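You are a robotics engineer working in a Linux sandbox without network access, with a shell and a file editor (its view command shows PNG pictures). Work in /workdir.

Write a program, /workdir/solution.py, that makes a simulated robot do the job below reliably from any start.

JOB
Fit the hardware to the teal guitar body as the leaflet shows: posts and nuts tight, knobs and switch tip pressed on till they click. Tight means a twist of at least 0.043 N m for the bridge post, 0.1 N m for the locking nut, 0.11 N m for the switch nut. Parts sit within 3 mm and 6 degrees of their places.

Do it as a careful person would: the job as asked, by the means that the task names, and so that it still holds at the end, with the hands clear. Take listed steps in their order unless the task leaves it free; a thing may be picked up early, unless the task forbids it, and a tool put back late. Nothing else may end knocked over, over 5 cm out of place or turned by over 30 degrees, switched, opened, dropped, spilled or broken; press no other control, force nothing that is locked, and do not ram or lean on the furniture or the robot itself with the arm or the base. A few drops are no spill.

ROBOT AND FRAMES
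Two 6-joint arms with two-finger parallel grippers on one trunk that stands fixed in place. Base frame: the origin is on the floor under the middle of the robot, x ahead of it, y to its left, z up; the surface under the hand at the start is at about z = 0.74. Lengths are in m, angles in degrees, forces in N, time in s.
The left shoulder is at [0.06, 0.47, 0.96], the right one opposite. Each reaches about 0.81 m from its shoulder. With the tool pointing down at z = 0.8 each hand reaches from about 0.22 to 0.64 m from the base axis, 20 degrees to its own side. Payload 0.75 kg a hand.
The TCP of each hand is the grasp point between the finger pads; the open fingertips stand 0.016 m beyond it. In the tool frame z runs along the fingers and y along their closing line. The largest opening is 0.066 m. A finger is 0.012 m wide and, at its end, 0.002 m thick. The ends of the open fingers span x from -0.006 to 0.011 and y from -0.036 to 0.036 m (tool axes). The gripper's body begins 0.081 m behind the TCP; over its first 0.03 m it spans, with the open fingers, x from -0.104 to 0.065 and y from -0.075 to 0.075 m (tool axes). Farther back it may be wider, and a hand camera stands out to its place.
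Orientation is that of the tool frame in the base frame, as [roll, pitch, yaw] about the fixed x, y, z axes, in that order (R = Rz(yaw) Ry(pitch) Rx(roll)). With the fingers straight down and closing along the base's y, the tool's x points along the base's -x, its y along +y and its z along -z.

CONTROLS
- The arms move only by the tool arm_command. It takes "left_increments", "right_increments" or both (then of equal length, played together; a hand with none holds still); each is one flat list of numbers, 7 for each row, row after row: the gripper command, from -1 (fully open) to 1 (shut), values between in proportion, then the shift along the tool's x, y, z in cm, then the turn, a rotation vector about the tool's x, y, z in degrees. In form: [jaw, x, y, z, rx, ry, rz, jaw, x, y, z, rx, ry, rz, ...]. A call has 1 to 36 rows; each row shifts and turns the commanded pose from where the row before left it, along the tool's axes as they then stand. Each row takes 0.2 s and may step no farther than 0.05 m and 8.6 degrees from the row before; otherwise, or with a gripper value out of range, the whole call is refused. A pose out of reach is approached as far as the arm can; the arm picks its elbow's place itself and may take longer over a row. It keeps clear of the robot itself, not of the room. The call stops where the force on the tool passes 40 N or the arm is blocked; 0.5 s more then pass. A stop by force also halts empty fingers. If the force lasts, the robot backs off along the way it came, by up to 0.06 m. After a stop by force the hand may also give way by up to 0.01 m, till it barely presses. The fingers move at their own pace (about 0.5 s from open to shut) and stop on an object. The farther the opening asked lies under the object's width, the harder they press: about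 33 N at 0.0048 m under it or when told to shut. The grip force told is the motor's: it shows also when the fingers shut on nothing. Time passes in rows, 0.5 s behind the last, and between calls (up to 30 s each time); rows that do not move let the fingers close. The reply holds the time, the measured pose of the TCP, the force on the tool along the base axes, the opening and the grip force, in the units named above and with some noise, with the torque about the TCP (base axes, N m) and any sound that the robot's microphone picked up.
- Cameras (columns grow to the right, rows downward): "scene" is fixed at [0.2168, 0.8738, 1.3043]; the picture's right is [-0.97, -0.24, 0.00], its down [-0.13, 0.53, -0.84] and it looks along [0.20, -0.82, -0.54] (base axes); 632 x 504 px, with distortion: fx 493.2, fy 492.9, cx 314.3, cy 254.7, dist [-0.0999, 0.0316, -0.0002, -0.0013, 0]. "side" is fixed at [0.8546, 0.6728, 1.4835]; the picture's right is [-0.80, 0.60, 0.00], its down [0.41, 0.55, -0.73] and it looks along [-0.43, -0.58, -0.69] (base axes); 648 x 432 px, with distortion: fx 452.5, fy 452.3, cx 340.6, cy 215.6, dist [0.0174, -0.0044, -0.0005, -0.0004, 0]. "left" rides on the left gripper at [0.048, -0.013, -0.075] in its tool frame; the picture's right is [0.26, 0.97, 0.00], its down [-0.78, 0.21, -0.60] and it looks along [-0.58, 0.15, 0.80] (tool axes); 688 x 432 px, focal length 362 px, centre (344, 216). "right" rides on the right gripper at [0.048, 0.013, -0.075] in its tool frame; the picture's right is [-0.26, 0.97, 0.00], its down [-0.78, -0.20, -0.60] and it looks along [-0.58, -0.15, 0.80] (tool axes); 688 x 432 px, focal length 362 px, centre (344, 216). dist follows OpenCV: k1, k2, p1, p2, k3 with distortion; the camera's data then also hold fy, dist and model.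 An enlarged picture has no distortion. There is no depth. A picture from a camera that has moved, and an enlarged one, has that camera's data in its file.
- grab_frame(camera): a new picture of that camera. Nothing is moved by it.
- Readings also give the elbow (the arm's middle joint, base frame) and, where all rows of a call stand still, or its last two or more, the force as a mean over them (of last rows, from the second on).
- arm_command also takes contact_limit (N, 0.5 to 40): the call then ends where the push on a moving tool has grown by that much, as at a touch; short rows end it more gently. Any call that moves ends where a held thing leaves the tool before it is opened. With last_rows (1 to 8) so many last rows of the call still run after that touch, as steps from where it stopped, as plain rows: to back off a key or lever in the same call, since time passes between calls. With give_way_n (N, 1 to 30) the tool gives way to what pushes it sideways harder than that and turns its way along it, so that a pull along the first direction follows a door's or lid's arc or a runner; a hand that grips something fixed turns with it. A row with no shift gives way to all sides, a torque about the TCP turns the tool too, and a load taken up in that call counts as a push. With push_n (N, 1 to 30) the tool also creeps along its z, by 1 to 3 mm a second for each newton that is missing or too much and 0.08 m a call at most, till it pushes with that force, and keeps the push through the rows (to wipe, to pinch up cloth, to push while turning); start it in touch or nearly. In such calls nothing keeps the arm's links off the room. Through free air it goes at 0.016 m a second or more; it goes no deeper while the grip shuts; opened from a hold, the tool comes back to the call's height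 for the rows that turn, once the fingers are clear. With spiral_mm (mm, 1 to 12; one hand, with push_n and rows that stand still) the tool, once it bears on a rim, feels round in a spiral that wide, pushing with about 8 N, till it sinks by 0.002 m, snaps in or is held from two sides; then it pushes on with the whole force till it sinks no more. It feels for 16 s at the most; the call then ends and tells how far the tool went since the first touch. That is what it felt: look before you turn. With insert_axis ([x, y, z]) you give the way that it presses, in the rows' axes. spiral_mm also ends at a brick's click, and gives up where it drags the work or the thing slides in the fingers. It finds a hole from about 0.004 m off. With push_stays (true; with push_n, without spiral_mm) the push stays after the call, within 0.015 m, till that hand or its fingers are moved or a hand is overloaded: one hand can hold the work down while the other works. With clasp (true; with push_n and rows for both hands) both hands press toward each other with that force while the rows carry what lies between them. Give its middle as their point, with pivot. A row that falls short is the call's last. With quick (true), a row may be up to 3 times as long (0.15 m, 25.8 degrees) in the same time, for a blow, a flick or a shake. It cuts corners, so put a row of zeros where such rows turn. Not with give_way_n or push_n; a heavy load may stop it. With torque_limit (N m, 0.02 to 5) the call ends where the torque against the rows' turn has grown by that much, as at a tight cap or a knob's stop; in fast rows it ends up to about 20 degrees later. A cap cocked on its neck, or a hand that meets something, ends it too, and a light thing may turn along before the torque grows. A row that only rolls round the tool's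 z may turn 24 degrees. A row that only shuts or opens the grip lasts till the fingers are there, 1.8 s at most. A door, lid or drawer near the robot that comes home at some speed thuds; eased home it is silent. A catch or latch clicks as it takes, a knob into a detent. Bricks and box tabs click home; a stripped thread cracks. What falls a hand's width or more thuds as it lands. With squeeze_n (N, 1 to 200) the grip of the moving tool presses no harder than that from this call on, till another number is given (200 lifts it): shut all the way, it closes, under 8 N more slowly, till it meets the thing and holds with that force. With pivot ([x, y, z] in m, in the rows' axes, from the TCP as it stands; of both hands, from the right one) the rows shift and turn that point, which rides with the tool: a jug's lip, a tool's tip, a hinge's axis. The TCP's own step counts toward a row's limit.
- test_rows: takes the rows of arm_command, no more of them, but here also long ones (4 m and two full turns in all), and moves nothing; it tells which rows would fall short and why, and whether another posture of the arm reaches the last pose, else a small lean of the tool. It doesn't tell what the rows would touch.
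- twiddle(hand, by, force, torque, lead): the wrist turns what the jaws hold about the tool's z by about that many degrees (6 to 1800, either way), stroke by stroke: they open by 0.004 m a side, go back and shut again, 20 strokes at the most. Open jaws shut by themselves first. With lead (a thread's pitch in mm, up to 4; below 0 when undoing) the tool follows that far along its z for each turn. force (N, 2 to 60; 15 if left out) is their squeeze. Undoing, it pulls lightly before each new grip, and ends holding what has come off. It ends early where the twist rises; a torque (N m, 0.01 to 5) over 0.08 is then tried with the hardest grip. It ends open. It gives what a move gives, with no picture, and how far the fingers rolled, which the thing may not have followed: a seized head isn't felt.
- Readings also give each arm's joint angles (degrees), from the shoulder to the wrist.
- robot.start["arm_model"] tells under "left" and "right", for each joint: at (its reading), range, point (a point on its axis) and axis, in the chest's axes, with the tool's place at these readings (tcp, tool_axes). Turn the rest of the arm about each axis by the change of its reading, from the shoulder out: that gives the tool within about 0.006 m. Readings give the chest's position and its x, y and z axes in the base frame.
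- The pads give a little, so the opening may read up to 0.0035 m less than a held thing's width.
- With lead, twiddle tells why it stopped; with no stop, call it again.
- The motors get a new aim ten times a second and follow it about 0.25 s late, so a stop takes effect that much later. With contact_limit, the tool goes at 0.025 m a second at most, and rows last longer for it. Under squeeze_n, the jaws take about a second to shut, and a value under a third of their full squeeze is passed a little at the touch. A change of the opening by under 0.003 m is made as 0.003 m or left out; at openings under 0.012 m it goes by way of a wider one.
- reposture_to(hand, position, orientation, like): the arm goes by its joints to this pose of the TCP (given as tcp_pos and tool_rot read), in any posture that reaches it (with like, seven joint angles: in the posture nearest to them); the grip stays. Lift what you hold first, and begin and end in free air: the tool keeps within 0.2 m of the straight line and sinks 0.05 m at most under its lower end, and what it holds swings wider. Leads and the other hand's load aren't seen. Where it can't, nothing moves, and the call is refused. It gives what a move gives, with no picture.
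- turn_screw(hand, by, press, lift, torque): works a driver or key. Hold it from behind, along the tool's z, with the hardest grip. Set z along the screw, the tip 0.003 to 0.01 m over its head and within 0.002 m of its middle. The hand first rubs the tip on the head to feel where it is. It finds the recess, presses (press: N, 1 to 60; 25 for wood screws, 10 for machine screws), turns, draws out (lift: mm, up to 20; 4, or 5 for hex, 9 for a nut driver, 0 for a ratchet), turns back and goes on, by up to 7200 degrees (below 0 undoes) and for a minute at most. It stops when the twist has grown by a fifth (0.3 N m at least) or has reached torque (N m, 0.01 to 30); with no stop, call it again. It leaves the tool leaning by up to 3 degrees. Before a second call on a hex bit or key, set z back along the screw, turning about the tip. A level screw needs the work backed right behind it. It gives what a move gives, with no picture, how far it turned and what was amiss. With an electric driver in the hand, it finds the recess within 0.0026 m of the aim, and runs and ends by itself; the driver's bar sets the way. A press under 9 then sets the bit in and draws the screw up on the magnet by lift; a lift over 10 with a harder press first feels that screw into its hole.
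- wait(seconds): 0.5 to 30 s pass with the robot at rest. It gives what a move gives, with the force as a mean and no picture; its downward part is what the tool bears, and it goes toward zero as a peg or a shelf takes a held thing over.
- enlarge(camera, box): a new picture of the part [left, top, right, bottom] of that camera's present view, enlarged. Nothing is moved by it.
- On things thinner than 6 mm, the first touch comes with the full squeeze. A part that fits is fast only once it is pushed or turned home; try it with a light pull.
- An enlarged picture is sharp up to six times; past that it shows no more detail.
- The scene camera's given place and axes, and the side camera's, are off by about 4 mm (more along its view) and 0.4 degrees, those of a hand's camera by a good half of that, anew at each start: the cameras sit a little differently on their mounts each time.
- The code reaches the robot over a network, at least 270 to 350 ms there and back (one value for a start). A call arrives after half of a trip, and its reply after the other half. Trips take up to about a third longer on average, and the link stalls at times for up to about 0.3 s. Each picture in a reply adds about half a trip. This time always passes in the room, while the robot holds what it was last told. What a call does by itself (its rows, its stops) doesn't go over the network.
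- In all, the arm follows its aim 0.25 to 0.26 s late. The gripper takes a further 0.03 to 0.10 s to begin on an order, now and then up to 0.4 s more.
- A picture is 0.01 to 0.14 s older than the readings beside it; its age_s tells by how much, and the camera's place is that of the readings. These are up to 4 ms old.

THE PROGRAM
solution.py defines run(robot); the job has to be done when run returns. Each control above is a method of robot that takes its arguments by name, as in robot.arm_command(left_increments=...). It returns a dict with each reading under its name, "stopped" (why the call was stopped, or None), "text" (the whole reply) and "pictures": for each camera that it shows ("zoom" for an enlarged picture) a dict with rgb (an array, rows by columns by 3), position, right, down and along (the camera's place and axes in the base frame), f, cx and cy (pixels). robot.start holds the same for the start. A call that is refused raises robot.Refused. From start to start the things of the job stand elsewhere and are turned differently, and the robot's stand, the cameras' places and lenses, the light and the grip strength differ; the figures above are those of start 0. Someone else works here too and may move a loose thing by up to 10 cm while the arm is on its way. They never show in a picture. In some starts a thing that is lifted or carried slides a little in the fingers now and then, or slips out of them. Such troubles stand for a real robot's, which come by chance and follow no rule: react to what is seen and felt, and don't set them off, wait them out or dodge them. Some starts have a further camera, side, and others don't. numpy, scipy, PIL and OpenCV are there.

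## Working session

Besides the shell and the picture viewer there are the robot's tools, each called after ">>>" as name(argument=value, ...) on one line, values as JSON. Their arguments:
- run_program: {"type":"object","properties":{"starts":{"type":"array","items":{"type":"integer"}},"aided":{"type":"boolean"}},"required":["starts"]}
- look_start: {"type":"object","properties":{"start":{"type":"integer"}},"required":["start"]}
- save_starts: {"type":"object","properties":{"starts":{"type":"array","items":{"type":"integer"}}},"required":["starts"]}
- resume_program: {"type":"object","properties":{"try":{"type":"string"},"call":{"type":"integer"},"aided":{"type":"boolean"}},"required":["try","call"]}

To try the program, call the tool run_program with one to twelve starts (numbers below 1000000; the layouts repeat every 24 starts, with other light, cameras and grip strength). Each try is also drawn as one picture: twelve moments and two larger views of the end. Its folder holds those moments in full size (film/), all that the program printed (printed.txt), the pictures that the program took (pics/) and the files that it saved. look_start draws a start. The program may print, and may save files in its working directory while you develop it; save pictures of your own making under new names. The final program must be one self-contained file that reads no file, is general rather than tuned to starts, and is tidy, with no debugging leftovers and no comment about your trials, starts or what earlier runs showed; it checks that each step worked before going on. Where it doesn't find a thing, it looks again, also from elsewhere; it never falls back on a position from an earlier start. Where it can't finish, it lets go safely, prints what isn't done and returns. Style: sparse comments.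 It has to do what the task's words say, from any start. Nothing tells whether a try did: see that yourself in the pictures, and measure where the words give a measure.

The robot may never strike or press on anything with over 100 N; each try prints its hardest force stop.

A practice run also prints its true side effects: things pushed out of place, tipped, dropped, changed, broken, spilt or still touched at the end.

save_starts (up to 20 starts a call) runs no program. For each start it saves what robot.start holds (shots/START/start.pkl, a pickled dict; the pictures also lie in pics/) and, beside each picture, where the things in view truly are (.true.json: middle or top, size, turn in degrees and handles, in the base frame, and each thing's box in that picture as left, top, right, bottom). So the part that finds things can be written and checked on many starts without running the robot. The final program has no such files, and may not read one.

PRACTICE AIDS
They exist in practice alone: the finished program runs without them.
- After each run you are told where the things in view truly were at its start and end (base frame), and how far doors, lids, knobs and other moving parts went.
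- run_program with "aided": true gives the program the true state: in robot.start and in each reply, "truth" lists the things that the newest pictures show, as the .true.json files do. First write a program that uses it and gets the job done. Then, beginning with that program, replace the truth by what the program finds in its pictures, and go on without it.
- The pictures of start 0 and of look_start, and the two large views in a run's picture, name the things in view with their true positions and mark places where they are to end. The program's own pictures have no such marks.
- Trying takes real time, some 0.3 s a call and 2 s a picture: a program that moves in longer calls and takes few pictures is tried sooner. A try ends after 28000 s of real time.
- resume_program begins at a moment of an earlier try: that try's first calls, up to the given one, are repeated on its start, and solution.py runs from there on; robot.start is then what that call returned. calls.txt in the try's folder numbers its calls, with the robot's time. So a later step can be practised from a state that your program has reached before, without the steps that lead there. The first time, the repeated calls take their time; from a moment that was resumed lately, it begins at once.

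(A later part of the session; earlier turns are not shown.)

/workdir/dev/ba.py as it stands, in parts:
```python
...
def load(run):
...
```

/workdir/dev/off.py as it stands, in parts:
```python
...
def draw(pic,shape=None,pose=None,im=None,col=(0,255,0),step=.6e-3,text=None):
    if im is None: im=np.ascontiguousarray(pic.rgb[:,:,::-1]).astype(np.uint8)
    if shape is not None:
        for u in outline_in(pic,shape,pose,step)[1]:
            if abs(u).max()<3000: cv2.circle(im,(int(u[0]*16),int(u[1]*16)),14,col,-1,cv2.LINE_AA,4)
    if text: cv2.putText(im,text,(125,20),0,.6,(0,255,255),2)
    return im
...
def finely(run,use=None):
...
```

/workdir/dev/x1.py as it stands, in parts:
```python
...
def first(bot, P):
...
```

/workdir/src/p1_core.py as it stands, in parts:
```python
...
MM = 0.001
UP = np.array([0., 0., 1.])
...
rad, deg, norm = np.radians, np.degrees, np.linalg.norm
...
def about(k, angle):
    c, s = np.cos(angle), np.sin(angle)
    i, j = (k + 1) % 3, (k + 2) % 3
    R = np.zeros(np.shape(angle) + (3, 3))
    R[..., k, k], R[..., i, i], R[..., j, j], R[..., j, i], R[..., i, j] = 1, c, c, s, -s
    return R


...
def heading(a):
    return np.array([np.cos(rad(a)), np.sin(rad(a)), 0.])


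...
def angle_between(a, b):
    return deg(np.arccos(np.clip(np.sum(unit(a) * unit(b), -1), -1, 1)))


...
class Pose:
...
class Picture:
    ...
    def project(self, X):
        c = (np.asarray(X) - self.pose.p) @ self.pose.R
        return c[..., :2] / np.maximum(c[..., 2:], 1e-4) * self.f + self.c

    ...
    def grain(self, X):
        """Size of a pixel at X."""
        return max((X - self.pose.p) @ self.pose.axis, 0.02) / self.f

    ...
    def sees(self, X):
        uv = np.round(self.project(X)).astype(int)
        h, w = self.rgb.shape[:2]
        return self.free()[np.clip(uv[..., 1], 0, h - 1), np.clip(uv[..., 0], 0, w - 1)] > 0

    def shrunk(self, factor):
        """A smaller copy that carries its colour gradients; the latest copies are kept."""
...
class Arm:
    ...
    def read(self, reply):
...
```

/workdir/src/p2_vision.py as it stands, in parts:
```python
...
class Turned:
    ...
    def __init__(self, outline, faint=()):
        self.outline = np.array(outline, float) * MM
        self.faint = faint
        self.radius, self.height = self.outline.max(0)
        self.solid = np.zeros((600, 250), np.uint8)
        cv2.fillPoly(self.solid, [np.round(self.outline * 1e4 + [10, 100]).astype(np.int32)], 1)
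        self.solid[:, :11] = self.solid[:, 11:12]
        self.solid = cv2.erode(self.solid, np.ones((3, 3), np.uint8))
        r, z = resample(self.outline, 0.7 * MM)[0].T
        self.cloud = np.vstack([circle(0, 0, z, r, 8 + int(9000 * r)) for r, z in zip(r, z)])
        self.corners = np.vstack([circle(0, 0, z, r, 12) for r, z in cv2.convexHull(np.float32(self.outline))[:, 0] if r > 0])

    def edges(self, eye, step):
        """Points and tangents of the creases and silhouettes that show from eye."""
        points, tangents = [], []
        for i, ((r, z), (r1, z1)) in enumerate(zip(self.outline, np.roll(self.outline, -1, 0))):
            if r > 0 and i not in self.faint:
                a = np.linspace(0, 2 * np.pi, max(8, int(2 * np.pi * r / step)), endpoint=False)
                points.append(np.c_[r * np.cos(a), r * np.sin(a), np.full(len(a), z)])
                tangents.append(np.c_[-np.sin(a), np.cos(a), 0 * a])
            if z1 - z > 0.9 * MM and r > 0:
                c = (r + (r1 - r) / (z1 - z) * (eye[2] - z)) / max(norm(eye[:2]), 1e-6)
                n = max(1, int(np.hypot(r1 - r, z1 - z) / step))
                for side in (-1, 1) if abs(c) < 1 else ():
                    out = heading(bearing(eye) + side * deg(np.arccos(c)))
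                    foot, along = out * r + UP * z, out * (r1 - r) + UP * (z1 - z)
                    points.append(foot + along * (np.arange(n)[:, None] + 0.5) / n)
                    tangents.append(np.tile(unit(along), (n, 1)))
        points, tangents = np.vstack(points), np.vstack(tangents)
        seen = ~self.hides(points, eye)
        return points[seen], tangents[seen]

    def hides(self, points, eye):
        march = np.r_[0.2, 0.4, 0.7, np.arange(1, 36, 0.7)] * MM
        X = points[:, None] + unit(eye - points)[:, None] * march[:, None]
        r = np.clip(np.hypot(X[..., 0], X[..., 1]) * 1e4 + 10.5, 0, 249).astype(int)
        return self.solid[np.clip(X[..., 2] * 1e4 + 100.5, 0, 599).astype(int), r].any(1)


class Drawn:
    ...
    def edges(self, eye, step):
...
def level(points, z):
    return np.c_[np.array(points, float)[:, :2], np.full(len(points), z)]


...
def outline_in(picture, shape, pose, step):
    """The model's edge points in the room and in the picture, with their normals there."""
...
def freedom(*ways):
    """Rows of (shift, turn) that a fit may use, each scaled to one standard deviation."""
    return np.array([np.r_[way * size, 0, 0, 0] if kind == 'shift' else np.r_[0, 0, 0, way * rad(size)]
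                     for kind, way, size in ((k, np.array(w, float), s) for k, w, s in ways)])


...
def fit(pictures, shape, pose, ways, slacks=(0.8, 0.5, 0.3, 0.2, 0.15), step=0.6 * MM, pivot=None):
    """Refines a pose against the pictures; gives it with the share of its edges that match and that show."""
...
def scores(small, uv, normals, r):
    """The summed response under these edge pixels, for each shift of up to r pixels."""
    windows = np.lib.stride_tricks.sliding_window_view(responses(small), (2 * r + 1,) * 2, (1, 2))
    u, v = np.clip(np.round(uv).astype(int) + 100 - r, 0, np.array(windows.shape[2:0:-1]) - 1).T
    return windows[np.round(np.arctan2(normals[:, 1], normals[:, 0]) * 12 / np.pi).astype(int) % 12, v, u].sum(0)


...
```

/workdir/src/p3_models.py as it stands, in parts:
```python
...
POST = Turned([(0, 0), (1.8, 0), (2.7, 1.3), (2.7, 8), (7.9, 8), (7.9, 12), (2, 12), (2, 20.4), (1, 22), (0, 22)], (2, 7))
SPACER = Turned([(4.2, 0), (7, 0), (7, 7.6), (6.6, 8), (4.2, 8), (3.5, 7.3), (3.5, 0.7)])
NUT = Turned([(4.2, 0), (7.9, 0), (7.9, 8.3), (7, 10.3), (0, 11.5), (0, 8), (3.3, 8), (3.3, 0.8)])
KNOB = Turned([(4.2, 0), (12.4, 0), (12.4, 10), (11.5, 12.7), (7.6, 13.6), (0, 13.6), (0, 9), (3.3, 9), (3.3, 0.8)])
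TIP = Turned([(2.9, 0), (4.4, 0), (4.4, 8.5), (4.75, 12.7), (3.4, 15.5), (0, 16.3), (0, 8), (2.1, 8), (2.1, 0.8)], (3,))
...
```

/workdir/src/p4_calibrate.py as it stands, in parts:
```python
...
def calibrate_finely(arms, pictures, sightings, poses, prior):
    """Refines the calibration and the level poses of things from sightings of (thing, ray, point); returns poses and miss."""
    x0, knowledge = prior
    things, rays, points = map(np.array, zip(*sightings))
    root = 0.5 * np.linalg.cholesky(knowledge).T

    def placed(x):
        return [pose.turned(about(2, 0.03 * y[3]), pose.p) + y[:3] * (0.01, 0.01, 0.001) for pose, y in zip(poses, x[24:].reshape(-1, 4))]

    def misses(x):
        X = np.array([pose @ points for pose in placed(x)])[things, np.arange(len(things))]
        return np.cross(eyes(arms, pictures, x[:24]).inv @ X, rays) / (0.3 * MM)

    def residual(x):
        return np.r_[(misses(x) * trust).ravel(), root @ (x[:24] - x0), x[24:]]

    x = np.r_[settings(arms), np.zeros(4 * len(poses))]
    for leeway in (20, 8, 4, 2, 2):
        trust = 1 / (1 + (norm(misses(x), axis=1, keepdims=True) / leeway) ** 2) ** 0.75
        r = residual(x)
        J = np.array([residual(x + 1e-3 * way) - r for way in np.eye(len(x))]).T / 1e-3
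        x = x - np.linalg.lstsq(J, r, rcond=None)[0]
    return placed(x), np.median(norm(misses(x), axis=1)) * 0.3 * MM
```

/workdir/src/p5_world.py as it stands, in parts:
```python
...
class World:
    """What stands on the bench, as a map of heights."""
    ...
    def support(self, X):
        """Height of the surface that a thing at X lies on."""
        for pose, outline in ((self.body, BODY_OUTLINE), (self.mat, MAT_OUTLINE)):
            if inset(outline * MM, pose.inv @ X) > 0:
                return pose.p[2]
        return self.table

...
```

```bash
cd /workdir && python - <<'E'
s=open('src/p4_calibrate.py').read()
s=s.replace("root = 0.5 * np.linalg.cholesky(knowledge).T","root = np.linalg.cholesky(0.04 * knowledge + np.eye(24)).T")
open('src/p4_calibrate.py','w').write(s)
s=open('src/p2_vision.py').read()
s=s.replace('''        self.faint = faint
''','''        self.faint, self.cache = faint, {}
''')
s=s.replace('''        """Points and tangents of the creases and silhouettes that show from eye."""
        points, tangents = [], []
''','''        """Points and tangents of the creases and silhouettes that show from eye."""
        eye = eye - UP * self.height / 2
        key = tilt, far, step = 4 * round(deg(np.arctan2(np.hypot(*eye[:2]), eye[2])) / 4), round(np.log2(norm(eye))), step
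        if key not in self.cache:
            self.cache[key] = self.trace(about(1, rad(tilt)) @ UP * 2. ** far + UP * self.height / 2, step)
        return self.cache[key] @ about(2, -np.arctan2(eye[1], eye[0]))

    def trace(self, eye, step):
        points, tangents = [], []
''')
s=s.replace('''        points, tangents = np.vstack(points), np.vstack(tangents)
        seen = ~self.hides(points, eye)
        return points[seen], tangents[seen]
''','''        edges = np.array([np.vstack(points), np.vstack(tangents)])
        return edges[:, ~self.hides(edges[0], eye)]
''')
open('src/p2_vision.py','w').write(s)
E
cat >> src/p7_find.py <<'E'


def lying(shape, tilt, yaw):
    """The pose of a turned shape with its middle over the origin and its lowest point on the origin's level."""
    R = about(2, rad(yaw)) @ about(1, rad(tilt))
    middle = R @ UP * shape.height / 2
    return Pose((-middle[0], -middle[1], -(shape.corners @ R[2]).min()), R)


def any_way(shift, angle):
    return freedom(*[('shift', way, shift) for way in np.eye(3)], *[('turn', way, angle) for way in np.eye(3)])


def guesses(world, kind, pictures, X, reach):
    """The best poses near X for a small part, by the edges that it would explain, the best first."""
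    shape, low = kind.shape, min(world.support(X + 0.022 * heading(a)) for a in range(0, 360, 30))
    high = max(world.support(X + 0.012 * heading(a)) for a in range(0, 360, 30))
    uneven = 0 < high - low < 0.015
    levels = np.linspace(low, high, 6) if uneven else np.unique([low, world.support(X), high])
    steps = np.arange(-reach, reach, 0.6 * MM)
    grid = np.stack(np.meshgrid(X[0] + steps, X[1] + steps, levels), -1).reshape(-1, 3)
    views = []
    for picture in pictures:
        small = picture.shrunk(0.6 * MM / picture.grain(X))
        shifts = np.round(small.project(grid) - small.project(X)).astype(int)
        r = min(abs(shifts).max(), 48)
        views.append((small, r, tuple(np.clip(shifts + r, 0, 2 * r).T[::-1])))
    found = []
    for tilt in sorted({*kind.rests, *(range(0, 181, 15) if uneven else ())}):
        for yaw in np.linspace(0, 360, 1 + int(22 * np.sin(rad(tilt))), endpoint=False):
            pose, total = lying(shape, tilt, yaw), 0
            for small, r, cells in views:
                _, uv, n = outline_in(small, shape, pose + X, 1.5 * MM)
                total = total + scores(small, uv, n, r)[cells] - 0.25 * len(uv)
            found.append((total.max(), pose + grid[total.argmax()]))
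    return sorted(found, key=lambda f: -f[0])


def identify(world, kinds, pictures, X, reach=0.012):
    """For each kind its best pose near X, with the length of the edges that this explains and their match."""
    found = []
    for kind in kinds:
        for _, pose in guesses(world, kind, pictures, X, reach)[:3]:
            middle = pose @ (UP * kind.shape.height / 2)
            pose, match, _ = fit(pictures, kind.shape, pose, any_way(2 * MM, 10), (0.9, 0.6, 0.4, 0.3), MM, middle)
            length = np.mean([p.sees(outline_in(p, kind.shape, pose, MM)[0]).sum() for p in pictures])
            found.append(((match - 0.4) * length, match, kind, pose))
    return sorted(found, key=lambda f: -f[0])
E
cat > /tmp/c1.py <<'E'
exec(open('/workdir/dev/off.py').read())
class K:
    def __init__(s,name,shape,rests): s.name,s.shape,s.rests=name,shape,rests
KS=[K('post',POST,(52,90,125)),K('spacer',SPACER,(0,90)),K('nut',NUT,(0,90,180)),K('knob',KNOB,(0,90,180)),K('tip',TIP,(0,90,180))]
ims=[]
for run in sys.argv[1:]:
    b,P,G,M,c,S,Q=finely(run); w=World(b,G,M,[p for p in P if p.name=='wide'])
    for k,X in enumerate(c[4]):
        pics=[p for p in P if p.name=='speck%02d'%k]
        if not pics: print(k,'no pics'); continue
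        t=time.time(); F=identify(w,KS,pics,X); seen=set(); out=''
        for s,m,kind,pose in F:
            if kind not in seen and len(seen)<3: out+='%6s %5.1f m%.2f t%3.0f z%5.1f |'%(kind.name,s,m,angle_between(pose.axis,UP),((pose@kind.shape.cloud)[:,2].min()-w.table)/MM)
            seen.add(kind)
        print('%2d'%k,out,'%.1fs'%(time.time()-t))
        if F[0][0]>5: ims+=[draw(p,F[0][2].shape,F[0][3],text='%d %s'%(k,F[0][2].name),step=1e-3) for p in pics]
grid(ims,12,.37,128)
E
OMP_NUM_THREADS=1 python /tmp/c1.py runs/022_start7 runs/022_start16
```

```text
miss 0.1637891342842269 82
 0 spacer  47.0 m0.67 t  0 z 10.0 |   tip -10.1 m0.25 t  4 z  9.4 |   nut -14.9 m0.28 t  5 z  9.0 | 0.9s
 1   knob  71.2 m0.70 t  1 z  0.4 |   nut -12.1 m0.30 t  4 z  0.5 |   tip -12.8 m0.20 t  7 z -0.1 | 0.6s
 2    nut  25.8 m0.60 t  0 z 11.1 |  post  -9.7 m0.31 t 30 z  7.9 |spacer -12.2 m0.33 t 13 z  7.6 | 2.2s
 3   post  16.0 m0.53 t 89 z  9.6 |   tip -13.9 m0.20 t  3 z  9.5 |spacer -25.3 m0.22 t 90 z 11.3 | 0.7s
 4   knob  99.2 m0.82 t  0 z 11.0 |  post -12.2 m0.29 t 45 z  9.5 |   tip -14.7 m0.23 t 86 z  9.3 | 0.6s
 5   knob  78.6 m0.72 t  1 z  0.5 |   nut -15.6 m0.28 t  3 z -0.0 |spacer -16.6 m0.28 t 91 z  0.3 | 0.6s
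 6    nut  27.6 m0.62 t  0 z  0.8 |spacer -12.2 m0.33 t  6 z  1.8 |  post -13.6 m0.28 t129 z -0.9 | 0.5s
 7    tip -13.3 m0.19 t  2 z -0.4 |  post -13.4 m0.29 t 51 z  0.5 |spacer -13.6 m0.30 t 87 z  0.4 | 0.5s
 8 spacer  60.6 m0.74 t  0 z  0.3 |   nut  -5.6 m0.36 t175 z -1.6 |   tip  -5.6 m0.32 t  2 z -0.3 | 0.5s
 9 spacer  -9.1 m0.33 t 86 z -0.0 |   tip -13.1 m0.20 t  3 z -0.5 |  post -13.5 m0.28 t 51 z  0.3 | 0.4s
10   post  15.8 m0.53 t 89 z 10.1 |   tip -11.7 m0.22 t  1 z  9.9 |spacer -17.7 m0.27 t 91 z  9.3 | 0.3s
11   knob  62.8 m0.68 t 38 z  1.4 |   nut   0.1 m0.40 t 45 z  7.2 |   tip  -7.2 m0.31 t 47 z  8.8 | 1.2s
12    tip -11.6 m0.22 t 91 z -0.5 |  post -26.5 m0.18 t118 z -1.2 |spacer -27.9 m0.20 t 89 z -0.1 | 0.4s
13   knob  90.6 m0.78 t  0 z  0.9 |   tip -15.8 m0.16 t  5 z -1.3 |   nut -15.8 m0.29 t178 z  1.7 | 0.4s
14    tip  21.9 m0.64 t 87 z 10.4 |spacer  -9.8 m0.33 t 92 z  5.4 |   nut -12.9 m0.31 t 88 z  9.4 | 1.1s
15    tip  24.4 m0.66 t 89 z 10.2 |spacer   1.2 m0.41 t 70 z 10.1 |   nut -14.6 m0.28 t 48 z  6.1 | 1.3s
16    tip -10.2 m0.23 t 18 z  0.5 |spacer -13.2 m0.31 t 93 z  9.0 |   nut -14.6 m0.31 t 86 z  8.1 | 1.2s
17 spacer   0.5 m0.40 t 94 z  8.1 |   tip  -8.1 m0.32 t 86 z  8.6 |   nut  -8.9 m0.34 t 86 z  8.4 | 1.2s
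18    tip -11.8 m0.28 t 92 z  0.4 |spacer -17.6 m0.28 t 64 z  2.2 |   nut -24.8 m0.23 t 87 z  1.1 | 1.7s
19    tip  -5.7 m0.34 t 87 z  4.5 |spacer  -7.9 m0.34 t 94 z  1.4 |   nut -13.2 m0.31 t 86 z  1.0 | 1.5s
20    tip -15.7 m0.22 t 62 z  1.2 |   nut -17.7 m0.27 t 58 z  8.6 |spacer -25.9 m0.21 t 92 z  9.5 | 1.6s
21    tip -16.3 m0.21 t 53 z  1.9 |  post -27.9 m0.17 t 93 z  9.3 |spacer -29.4 m0.20 t 90 z  4.3 | 1.5s
22 spacer  -8.6 m0.34 t 94 z  7.3 |   tip -13.8 m0.27 t 88 z  9.7 |   nut -20.5 m0.27 t 86 z  6.9 | 2.3s
23    tip -16.6 m0.20 t 88 z  0.2 |   nut -21.9 m0.23 t 88 z -0.1 |  post -24.2 m0.20 t129 z -0.4 | 0.6s
miss 0.24034345160194825 82
 0 spacer  58.7 m0.73 t  0 z 10.3 |   tip  -8.9 m0.26 t  0 z  8.8 |  post -10.5 m0.31 t 52 z  7.1 | 0.5s
 1 spacer  43.2 m0.65 t  2 z 10.5 |  post  -6.5 m0.34 t 29 z  4.0 |   nut -11.3 m0.33 t167 z  4.7 | 1.5s
 2    nut  23.7 m0.58 t  0 z  0.1 |   tip -10.1 m0.25 t  3 z -0.6 |spacer -15.1 m0.29 t 89 z -0.9 | 0.4s
 3   post   8.0 m0.46 t 90 z -1.1 |   tip -10.7 m0.25 t  0 z -0.1 |spacer -23.5 m0.23 t 94 z -0.1 | 0.4s
 4   knob  68.7 m0.68 t  1 z  0.8 |   tip -13.4 m0.20 t  3 z  0.4 |   nut -14.9 m0.29 t  1 z  0.8 | 0.4s
 5    tip -14.2 m0.23 t 84 z -1.2 |   nut -14.7 m0.30 t 93 z -0.5 |  post -18.0 m0.26 t 90 z -0.7 | 0.4s
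 6   post  23.7 m0.58 t 90 z  8.9 |spacer  -8.9 m0.33 t120 z 10.3 |   tip -13.2 m0.22 t 64 z  0.7 | 2.1s
 7    nut  11.5 m0.49 t  2 z  0.5 |  post -10.2 m0.31 t 45 z -1.0 |   tip -12.2 m0.22 t  2 z -0.4 | 0.6s
 8   knob 106.6 m0.85 t  0 z 10.6 |   tip -12.7 m0.25 t 84 z 10.3 |  post -13.9 m0.28 t 51 z  9.6 | 0.6s
 9   knob 103.5 m0.83 t  0 z  9.8 |  post   1.4 m0.41 t174 z  9.1 |   nut  -0.1 m0.40 t  8 z 12.5 | 2.1s
10   knob 102.7 m0.82 t  0 z  9.8 |   nut  -3.1 m0.38 t  0 z 12.4 |   tip  -8.8 m0.30 t 90 z  8.2 | 0.6s
11    tip  24.6 m0.68 t 89 z -1.3 |spacer  -6.7 m0.35 t 99 z -0.8 |   nut -15.1 m0.27 t 89 z -0.3 | 0.6s
12    tip  26.9 m0.71 t 90 z -1.3 |spacer -11.3 m0.31 t 86 z -1.3 |   nut -14.3 m0.28 t 89 z -0.2 | 0.6s
13    tip -13.7 m0.23 t 55 z  2.9 |spacer -19.6 m0.25 t103 z  0.5 |   nut -23.9 m0.23 t 88 z  9.3 | 2.3s
14    tip -14.6 m0.21 t 88 z  2.2 |spacer -18.5 m0.27 t 64 z  2.4 |   nut -20.1 m0.25 t 57 z  4.1 | 2.2s
15    tip  -8.3 m0.31 t 95 z  2.6 |spacer -11.7 m0.31 t 95 z  9.4 |   nut -28.6 m0.20 t100 z  0.8 | 1.6s
16    tip -13.2 m0.24 t 59 z 10.5 |spacer -21.8 m0.24 t121 z  5.7 |   nut -22.7 m0.23 t 59 z  6.4 | 1.9s
```

View /workdir/pics/t.png

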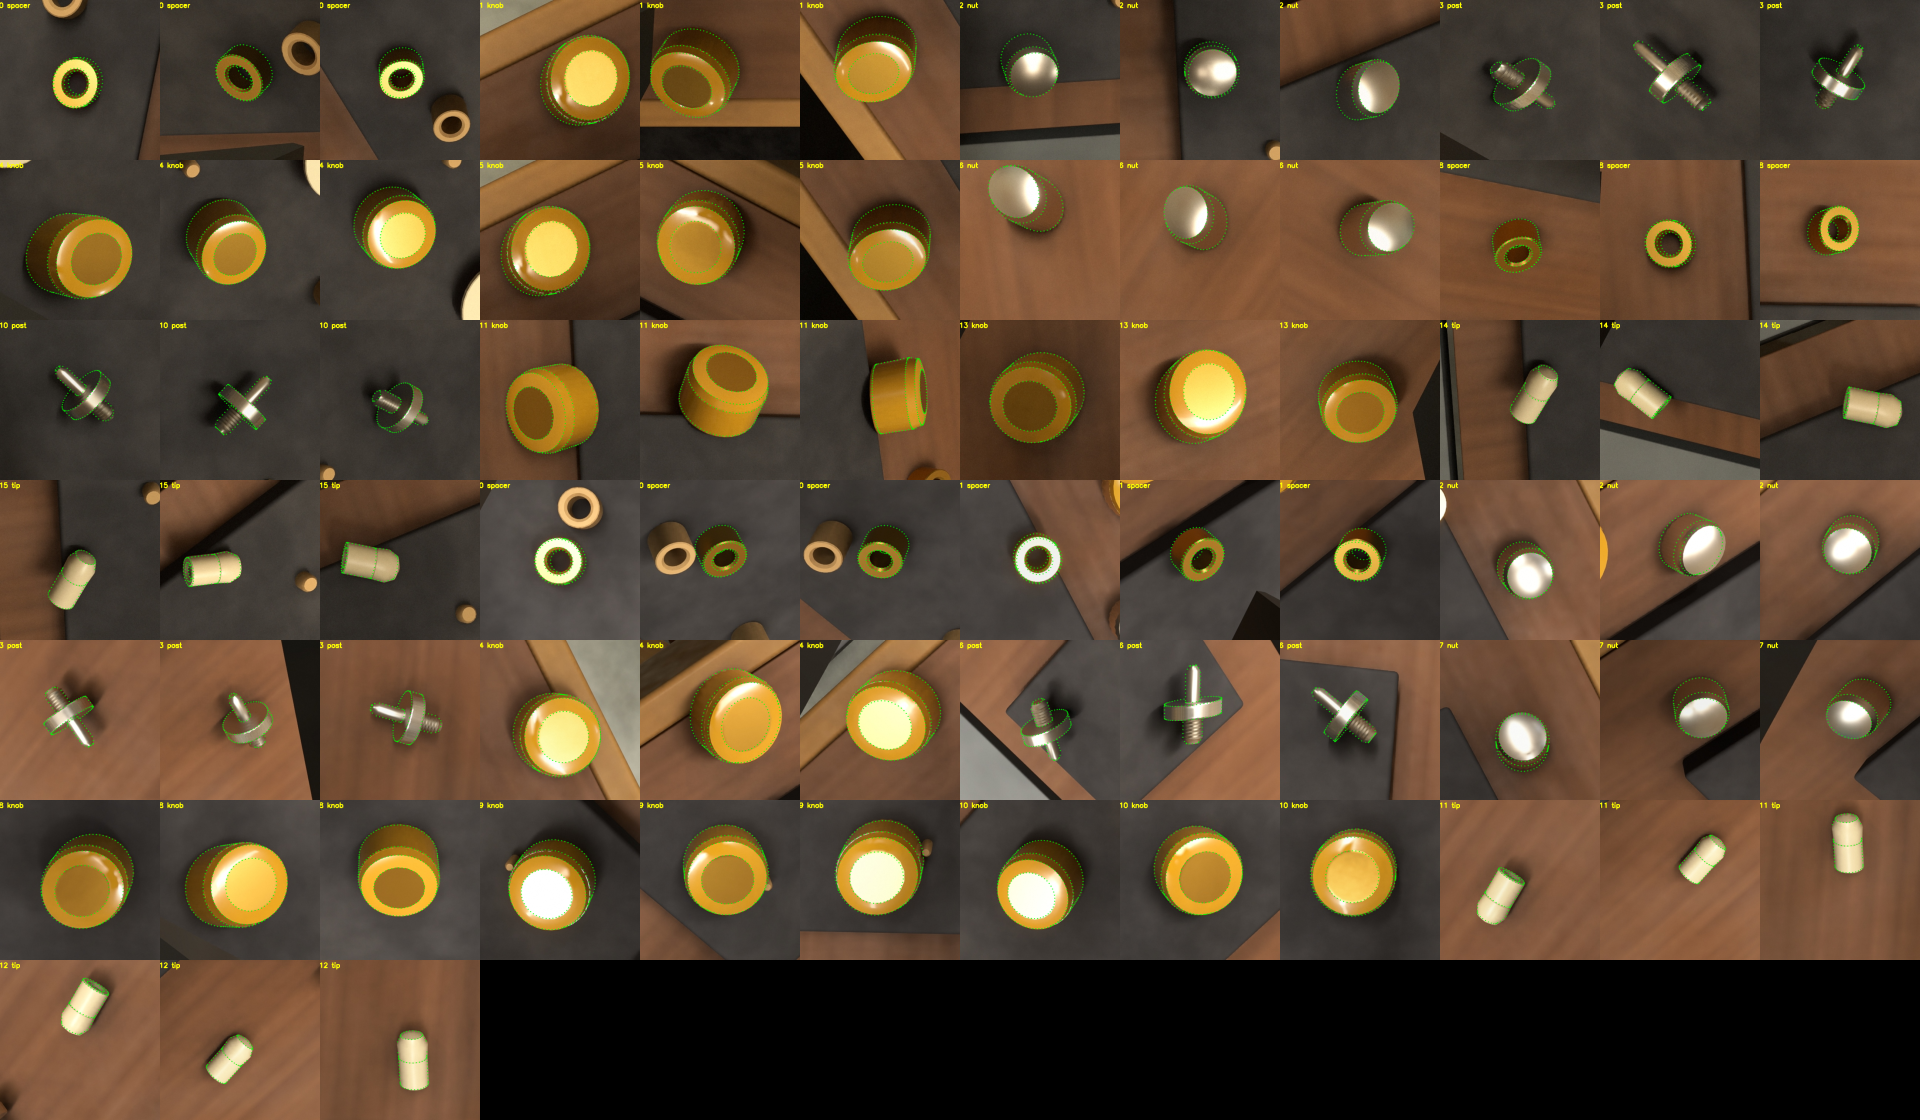

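```bash
cd /workdir && python - <<'E'
s=open('src/p3_models.py').read()
rep={"(7.9, 8.3), (7, 10.3), (0, 11.5)":"(7.9, 8.8), (7, 10.8), (0, 12)","(12.4, 10), (11.5, 12.7), (7.6, 13.6), (0, 13.6)":"(12.4, 10.4), (11.5, 13.1), (7.6, 14), (0, 14)"}
for a,b in rep.items():
    assert a in s,a
    s=s.replace(a,b)
open('src/p3_models.py','w').write(s)
E
grep -h ">>" runs/0*/out.txt | sed 's/^\[[0-9 ]*s\]//' | cut -c1-260 | sed 's/[0-9.]\+/N/g' | sort | uniq -c | sort -rn | head -20
python - <<'E'
import pickle,glob
for f in sorted(glob.glob('/workdir/runs/0*/log.pkl')):
    for l in pickle.load(open(f,'rb')):
        if 'heard' in l['r'].get('text',''): print(f,l['r'].keys(),l['r']['text']); raise SystemExit
E
sed -n '/^def main/,$p' runs/021_start4/solution.py | head -70; cat runs/021_start4/out.txt | cut -c1-190 | tail -42
```

```text
     45     >> arm_command left joints allow a turn about the tool's z of: [N, -N]
      3     >> twiddle fingers rolled: N | strokes: N | stopped: the jaws are shut, and hold nothing
      3     >> arm_command stops so far: N, the hardest at N N
      3     >> arm_command stopped in row N (left hand): the held thing left the tool; the commanded pose is now the measured one
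      2     >> twiddle fingers rolled: N | strokes: N | stopped: the twist at the wrist rose to the torque asked for
      2     >> twiddle fingers rolled: N | strokes: N
      2     >> arm_command the left tool went since the first touch: [N, -N, -N]
      1     >> twiddle fingers rolled: N | strokes: N | stopped: the grip shut on nothing
      1     >> reposture_to stops so far: N, the hardest at N N
      1     >> arm_command the left tool went since the first touch: [N, N, -N]
      1     >> arm_command the left tool went since the first touch: [N, -N, -N] | stopped in row N (left hand): it sank and bears again, or is held from two sides; the commanded pose is now the measured one
      1     >> arm_command stops so far: N, the hardest at N N | stopped in row N (left hand): the force on the tool passed its limit at N N (the readings are from after the stop); the commanded pose is now the measured one
      1     >> arm_command left joints allow a turn about the tool's z of: [N, -N] | stopped in row N (left hand): the held thing left the tool; the commanded pose is now the measured one
      1     >> arm_command left joints allow a turn about the tool's z of: [N, -N] | heard: snap
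def main(robot):
    bot = Bot(robot); L, R = bot.arms
    n = 18 if abs(robot.start['left_tcp_pos'][0] - .2729) < .002 else 4
    setcal(bot, n)
    for arm in bot.arms: arm.relax(); travel(arm, PARK)
    if n == 18: return closeups(bot)
    held = pick(L, NUT, Pose((.512, .379, .75)), 'nut', -10, squeeze=15)
    seat, g = bring(L, held, STUD, Pose((.399, .067, .789)), 'stud', 0.0245, -50)
    rel = lambda: ((L.tool() @ held.p) - seat.p) / MM
    for i in range(2): L.nudge(held.p, -UP * 1.5 * MM, -UP, 0); say('press', rel(), deg(L.aim - L.q), L.force)
    for stroke in range(9):
        while deg(L.aim[5]) > -100:
            roll(L, 60 if stroke != 1 else 250); say('  j6 %.0f lag %.2f Tz %.2f Fz %.1f' % (deg(L.q[5]), deg(L.aim[5] - L.q[5]), L.torque[2], L.force[2]), rel())
        if stroke == 0: L.relax()
        L.grip(0.026, squeeze_n=200)
        keep('after', L.look(seat.p + UP * .028, 0.02))
        roll(L, -(150 - deg(L.aim[5]))); state(L, 'open')
        view(bot, 'scene', seat.p + UP * .02, .03, 'nut_tw')
        L.grip(0., squeeze_n=(12, 12, 12, 12, 12, 12, 12, 200, 200)[stroke]); state(L, 'shut')
        if L.opening < .01: break
    L.grip(0.026, squeeze_n=200)
    line(L, L.tool() + UP * 0.04, gain=0)
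    view(bot, 'scene', seat.p + UP * .02, .03, 'nut_tw')
def closeups(bot):
    L, R = bot.arms
    T = lambda *x: np.array(x)
    for arm, name, X, d, half in ((L, 'post', T(.525, .274, .758), .14, .015), (L, 'tip', T(.60, .31, .754), .14, .015), (L, 'pot', T(.417, .099, .795), .15, .016), (L, 'washer', T(.485, .214, .757), .16, .025), (L, 'snut', T(.543, .214, .757), .16, .018),
                                 (R, 'tail', T(.33, -.564, .748), .2, .056), (R, 'bridge', T(.336, -.485, .748), .2, .05)):
        if name == 'tail': travel(L, PARK)
        for az, sl in ((0, 5), (90, 50), (0, 55), (-90, 45), (180, 30)):
            q = view_q(arm, X, d, az, sl, (0, -.25, 1), low=0.78 if X[1] > .25 else .83 if X[1] > 0 else .8)
            if q is None: continue
            travel(arm, q, 0.9); keep(name, arm.look(X, half))
    X = T(.75, -.08, .79); travel(R, view_q(R, X, .27, 0, 50, (0, -.2, 1), low=.88), .95); keep('leaf', R.look())
    for box in ((290, 40, 405, 112), (400, 10, 515, 82)):
        z = bot.call('enlarge', camera='right', box=list(box))['pictures']['zoom']; cv2.imwrite('leaf%d.png' % box[0], z['rgb'][:, :, ::-1])
[47 75s] shut tcp [401.65  65.84 827.87] lag [ 0.13 -1.44 -0.67  0.04  0.37 -0.01] F [ 1.97 -1.87 -0.36] T [-0.11  0.06 -0.02] open 15.0 grip 10.0
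[48 77s]   j6 90 lag -0.21 Tz 0.05 Fz -0.4 [-2.87  0.1  20.39]
[49 79s]   j6 31 lag -0.60 Tz 0.07 Fz -0.2 [-3.22  1.49 20.39]
[50 80s]   j6 -29 lag -0.62 Tz 0.06 Fz -0.8 [-2.21  2.52 20.35]
[51 83s]   j6 -90 lag -0.44 Tz 0.06 Fz 0.3 [-0.68  2.15 20.15]
[52 85s]   j6 -150 lag -0.29 Tz 0.04 Fz 0.4 [-0.41  0.61 20.16]
[55 90s] open tcp [401.65  64.92 829.31] lag [ 0.11 -1.44 -0.36 -0.08  0.1   0.61] F [ 1.3 -1.4 -0.4] T [ 0.07 -0.01  0.  ] open 25.7 grip 0.0
[57 93s] shut tcp [401.61  66.12 829.55] lag [ 0.15 -1.42 -0.35  0.04 -0.21  0.06] F [ 0.6 -0.5 -0.2] T [ 0.07  0.04 -0.04] open 15.2 grip 9.7
[58 95s]   j6 90 lag -0.25 Tz 0.10 Fz 4.0 [-2.93  0.1  22.05]
[59 96s]   j6 30 lag -0.33 Tz 0.06 Fz 0.2 [-3.24  1.57 21.97]
[60 98s]   j6 -29 lag -0.60 Tz 0.08 Fz 0.2 [-2.11  2.55 21.84]
[61 100s]   j6 -89 lag -0.59 Tz 0.06 Fz 0.0 [-0.69  2.1  21.75]
[62 102s]   j6 -150 lag -0.39 Tz 0.11 Fz 0.0 [-0.32  0.71 21.66]
[65 108s] open tcp [401.    66.44 829.4 ] lag [ 0.1  -1.36 -0.5   0.11 -0.19  0.27] F [-1.4  3.3 -0.7] T [-0.06  0.03 -0.04] open 26.0 grip 0.1
[67 110s] shut tcp [401.47  65.66 829.26] lag [ 0.1  -1.28 -0.68  0.06  0.29  0.17] F [ 0.87 -0.39  0.66] T [-0.07 -0.04 -0.05] open 15.4 grip 9.5
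[68 112s]   j6 90 lag -0.01 Tz 0.02 Fz -0.5 [-2.9   0.03 22.68]
[69 114s]   j6 30 lag -0.28 Tz 0.03 Fz 3.8 [-3.16  1.66 22.57]
[70 116s]   j6 -30 lag -0.30 Tz 0.09 Fz -0.1 [-2.13  2.68 22.44]
[71 118s]   j6 -90 lag -0.29 Tz 0.08 Fz -1.5 [-0.72  2.13 22.36]
[72 120s]   j6 -150 lag -0.43 Tz -0.01 Fz -0.1 [-0.29  0.69 22.3 ]
[75 126s] open tcp [401.49  66.18 829.25] lag [ 0.15 -1.28 -0.68  0.03  0.18  0.35] F [ 0.3 -0.1 -0.2] T [-0.05 -0.01 -0.04] open 26.0 grip 0.0
[77 128s] shut tcp [401.3   66.69 828.54] lag [ 0.13 -1.19 -0.99  0.13  0.46  0.17] F [ 1.3  -1.5  -0.11] T [0.11 0.04 0.01] open 15.4 grip 9.8
[78 130s]   j6 90 lag -0.31 Tz 0.03 Fz -1.2 [-1.45  1.13 21.28]
[79 132s]   j6 31 lag -0.73 Tz 0.08 Fz 0.5 [-2.07  1.16 22.88]
[80 134s]   j6 -30 lag -0.39 Tz 0.06 Fz -1.2 [-2.11  1.43 23.18]
[81 136s]   j6 -89 lag -0.94 Tz 0.08 Fz 1.0 [-1.68  1.48 22.88]
[82 137s]   j6 -150 lag -0.30 Tz 0.04 Fz 0.6 [-1.44  1.22 23.03]
[85 143s] open tcp [401.28  65.82 830.33] lag [ 0.08 -1.33 -0.36  0.1  -0.24  0.17] F [-1.   1.9 -1.1] T [-0.05  0.   -0.06] open 26.0 grip 0.1
[87 146s] shut tcp [401.49  65.05 830.58] lag [ 0.07 -1.33 -0.33  0.04 -0.09  0.17] F [ 0.94 -0.52 -0.23] T [-0.1  -0.04 -0.07] open 15.2 grip 9.6
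[88 148s]   j6 90 lag -0.05 Tz 0.02 Fz 1.0 [-4.25 -0.75 23.06]
[89 149s]   j6 30 lag -0.40 Tz 0.11 Fz 0.3 [-4.57  1.91 22.73]
[90 151s]   j6 -30 lag -0.28 Tz 0.11 Fz 1.0 [-2.41  3.78 22.74]
[91 154s]   j6 -90 lag -0.32 Tz 0.01 Fz 0.4 [ 2.39  4.55 22.8 ]
[92 156s]    >> arm_command stopped in row 5 (left hand): the held thing left the tool; the commanded pose is now the measured one
[93 157s]   j6 -149 lag 0.07 Tz -0.03 Fz -0.5 [10.18 -0.45 25.12]
[96 162s]    >> arm_command stops so far: 1, the hardest at 51 N | stopped in row 14 (left hand): the force on the tool passed its limit at 51 N (the readings are from after the stop); the c
[97 163s]    >> reposture_to stops so far: 1, the hardest at 51 N
[97 163s] open tcp [396.19  85.41 829.11] lag [ 0.05 -1.63 -0.2   0.    0.23  0.29] F [ 3.5 -4.4 -0.9] T [ 0.    0.04 -0.06] open 19.8 grip 0.0
[99 166s]    >> arm_command stops so far: 1, the hardest at 51 N
[99 166s] shut tcp [394.79  85.62 829.14] lag [-0.01 -1.57 -0.3  -0.12  0.05  0.18] F [ 1.84 -2.01 -0.56] T [0.05 0.06 0.  ] open 0.0 grip 2.1
[100 167s]    >> arm_command stops so far: 1, the hardest at 51 N
[101 169s]    >> arm_command stops so far: 1, the hardest at 51 NTraceback (most recent call last):
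  File "<stdin>", line 4, in <module>
TypeError: tuple indices must be integers or slices, not str
```

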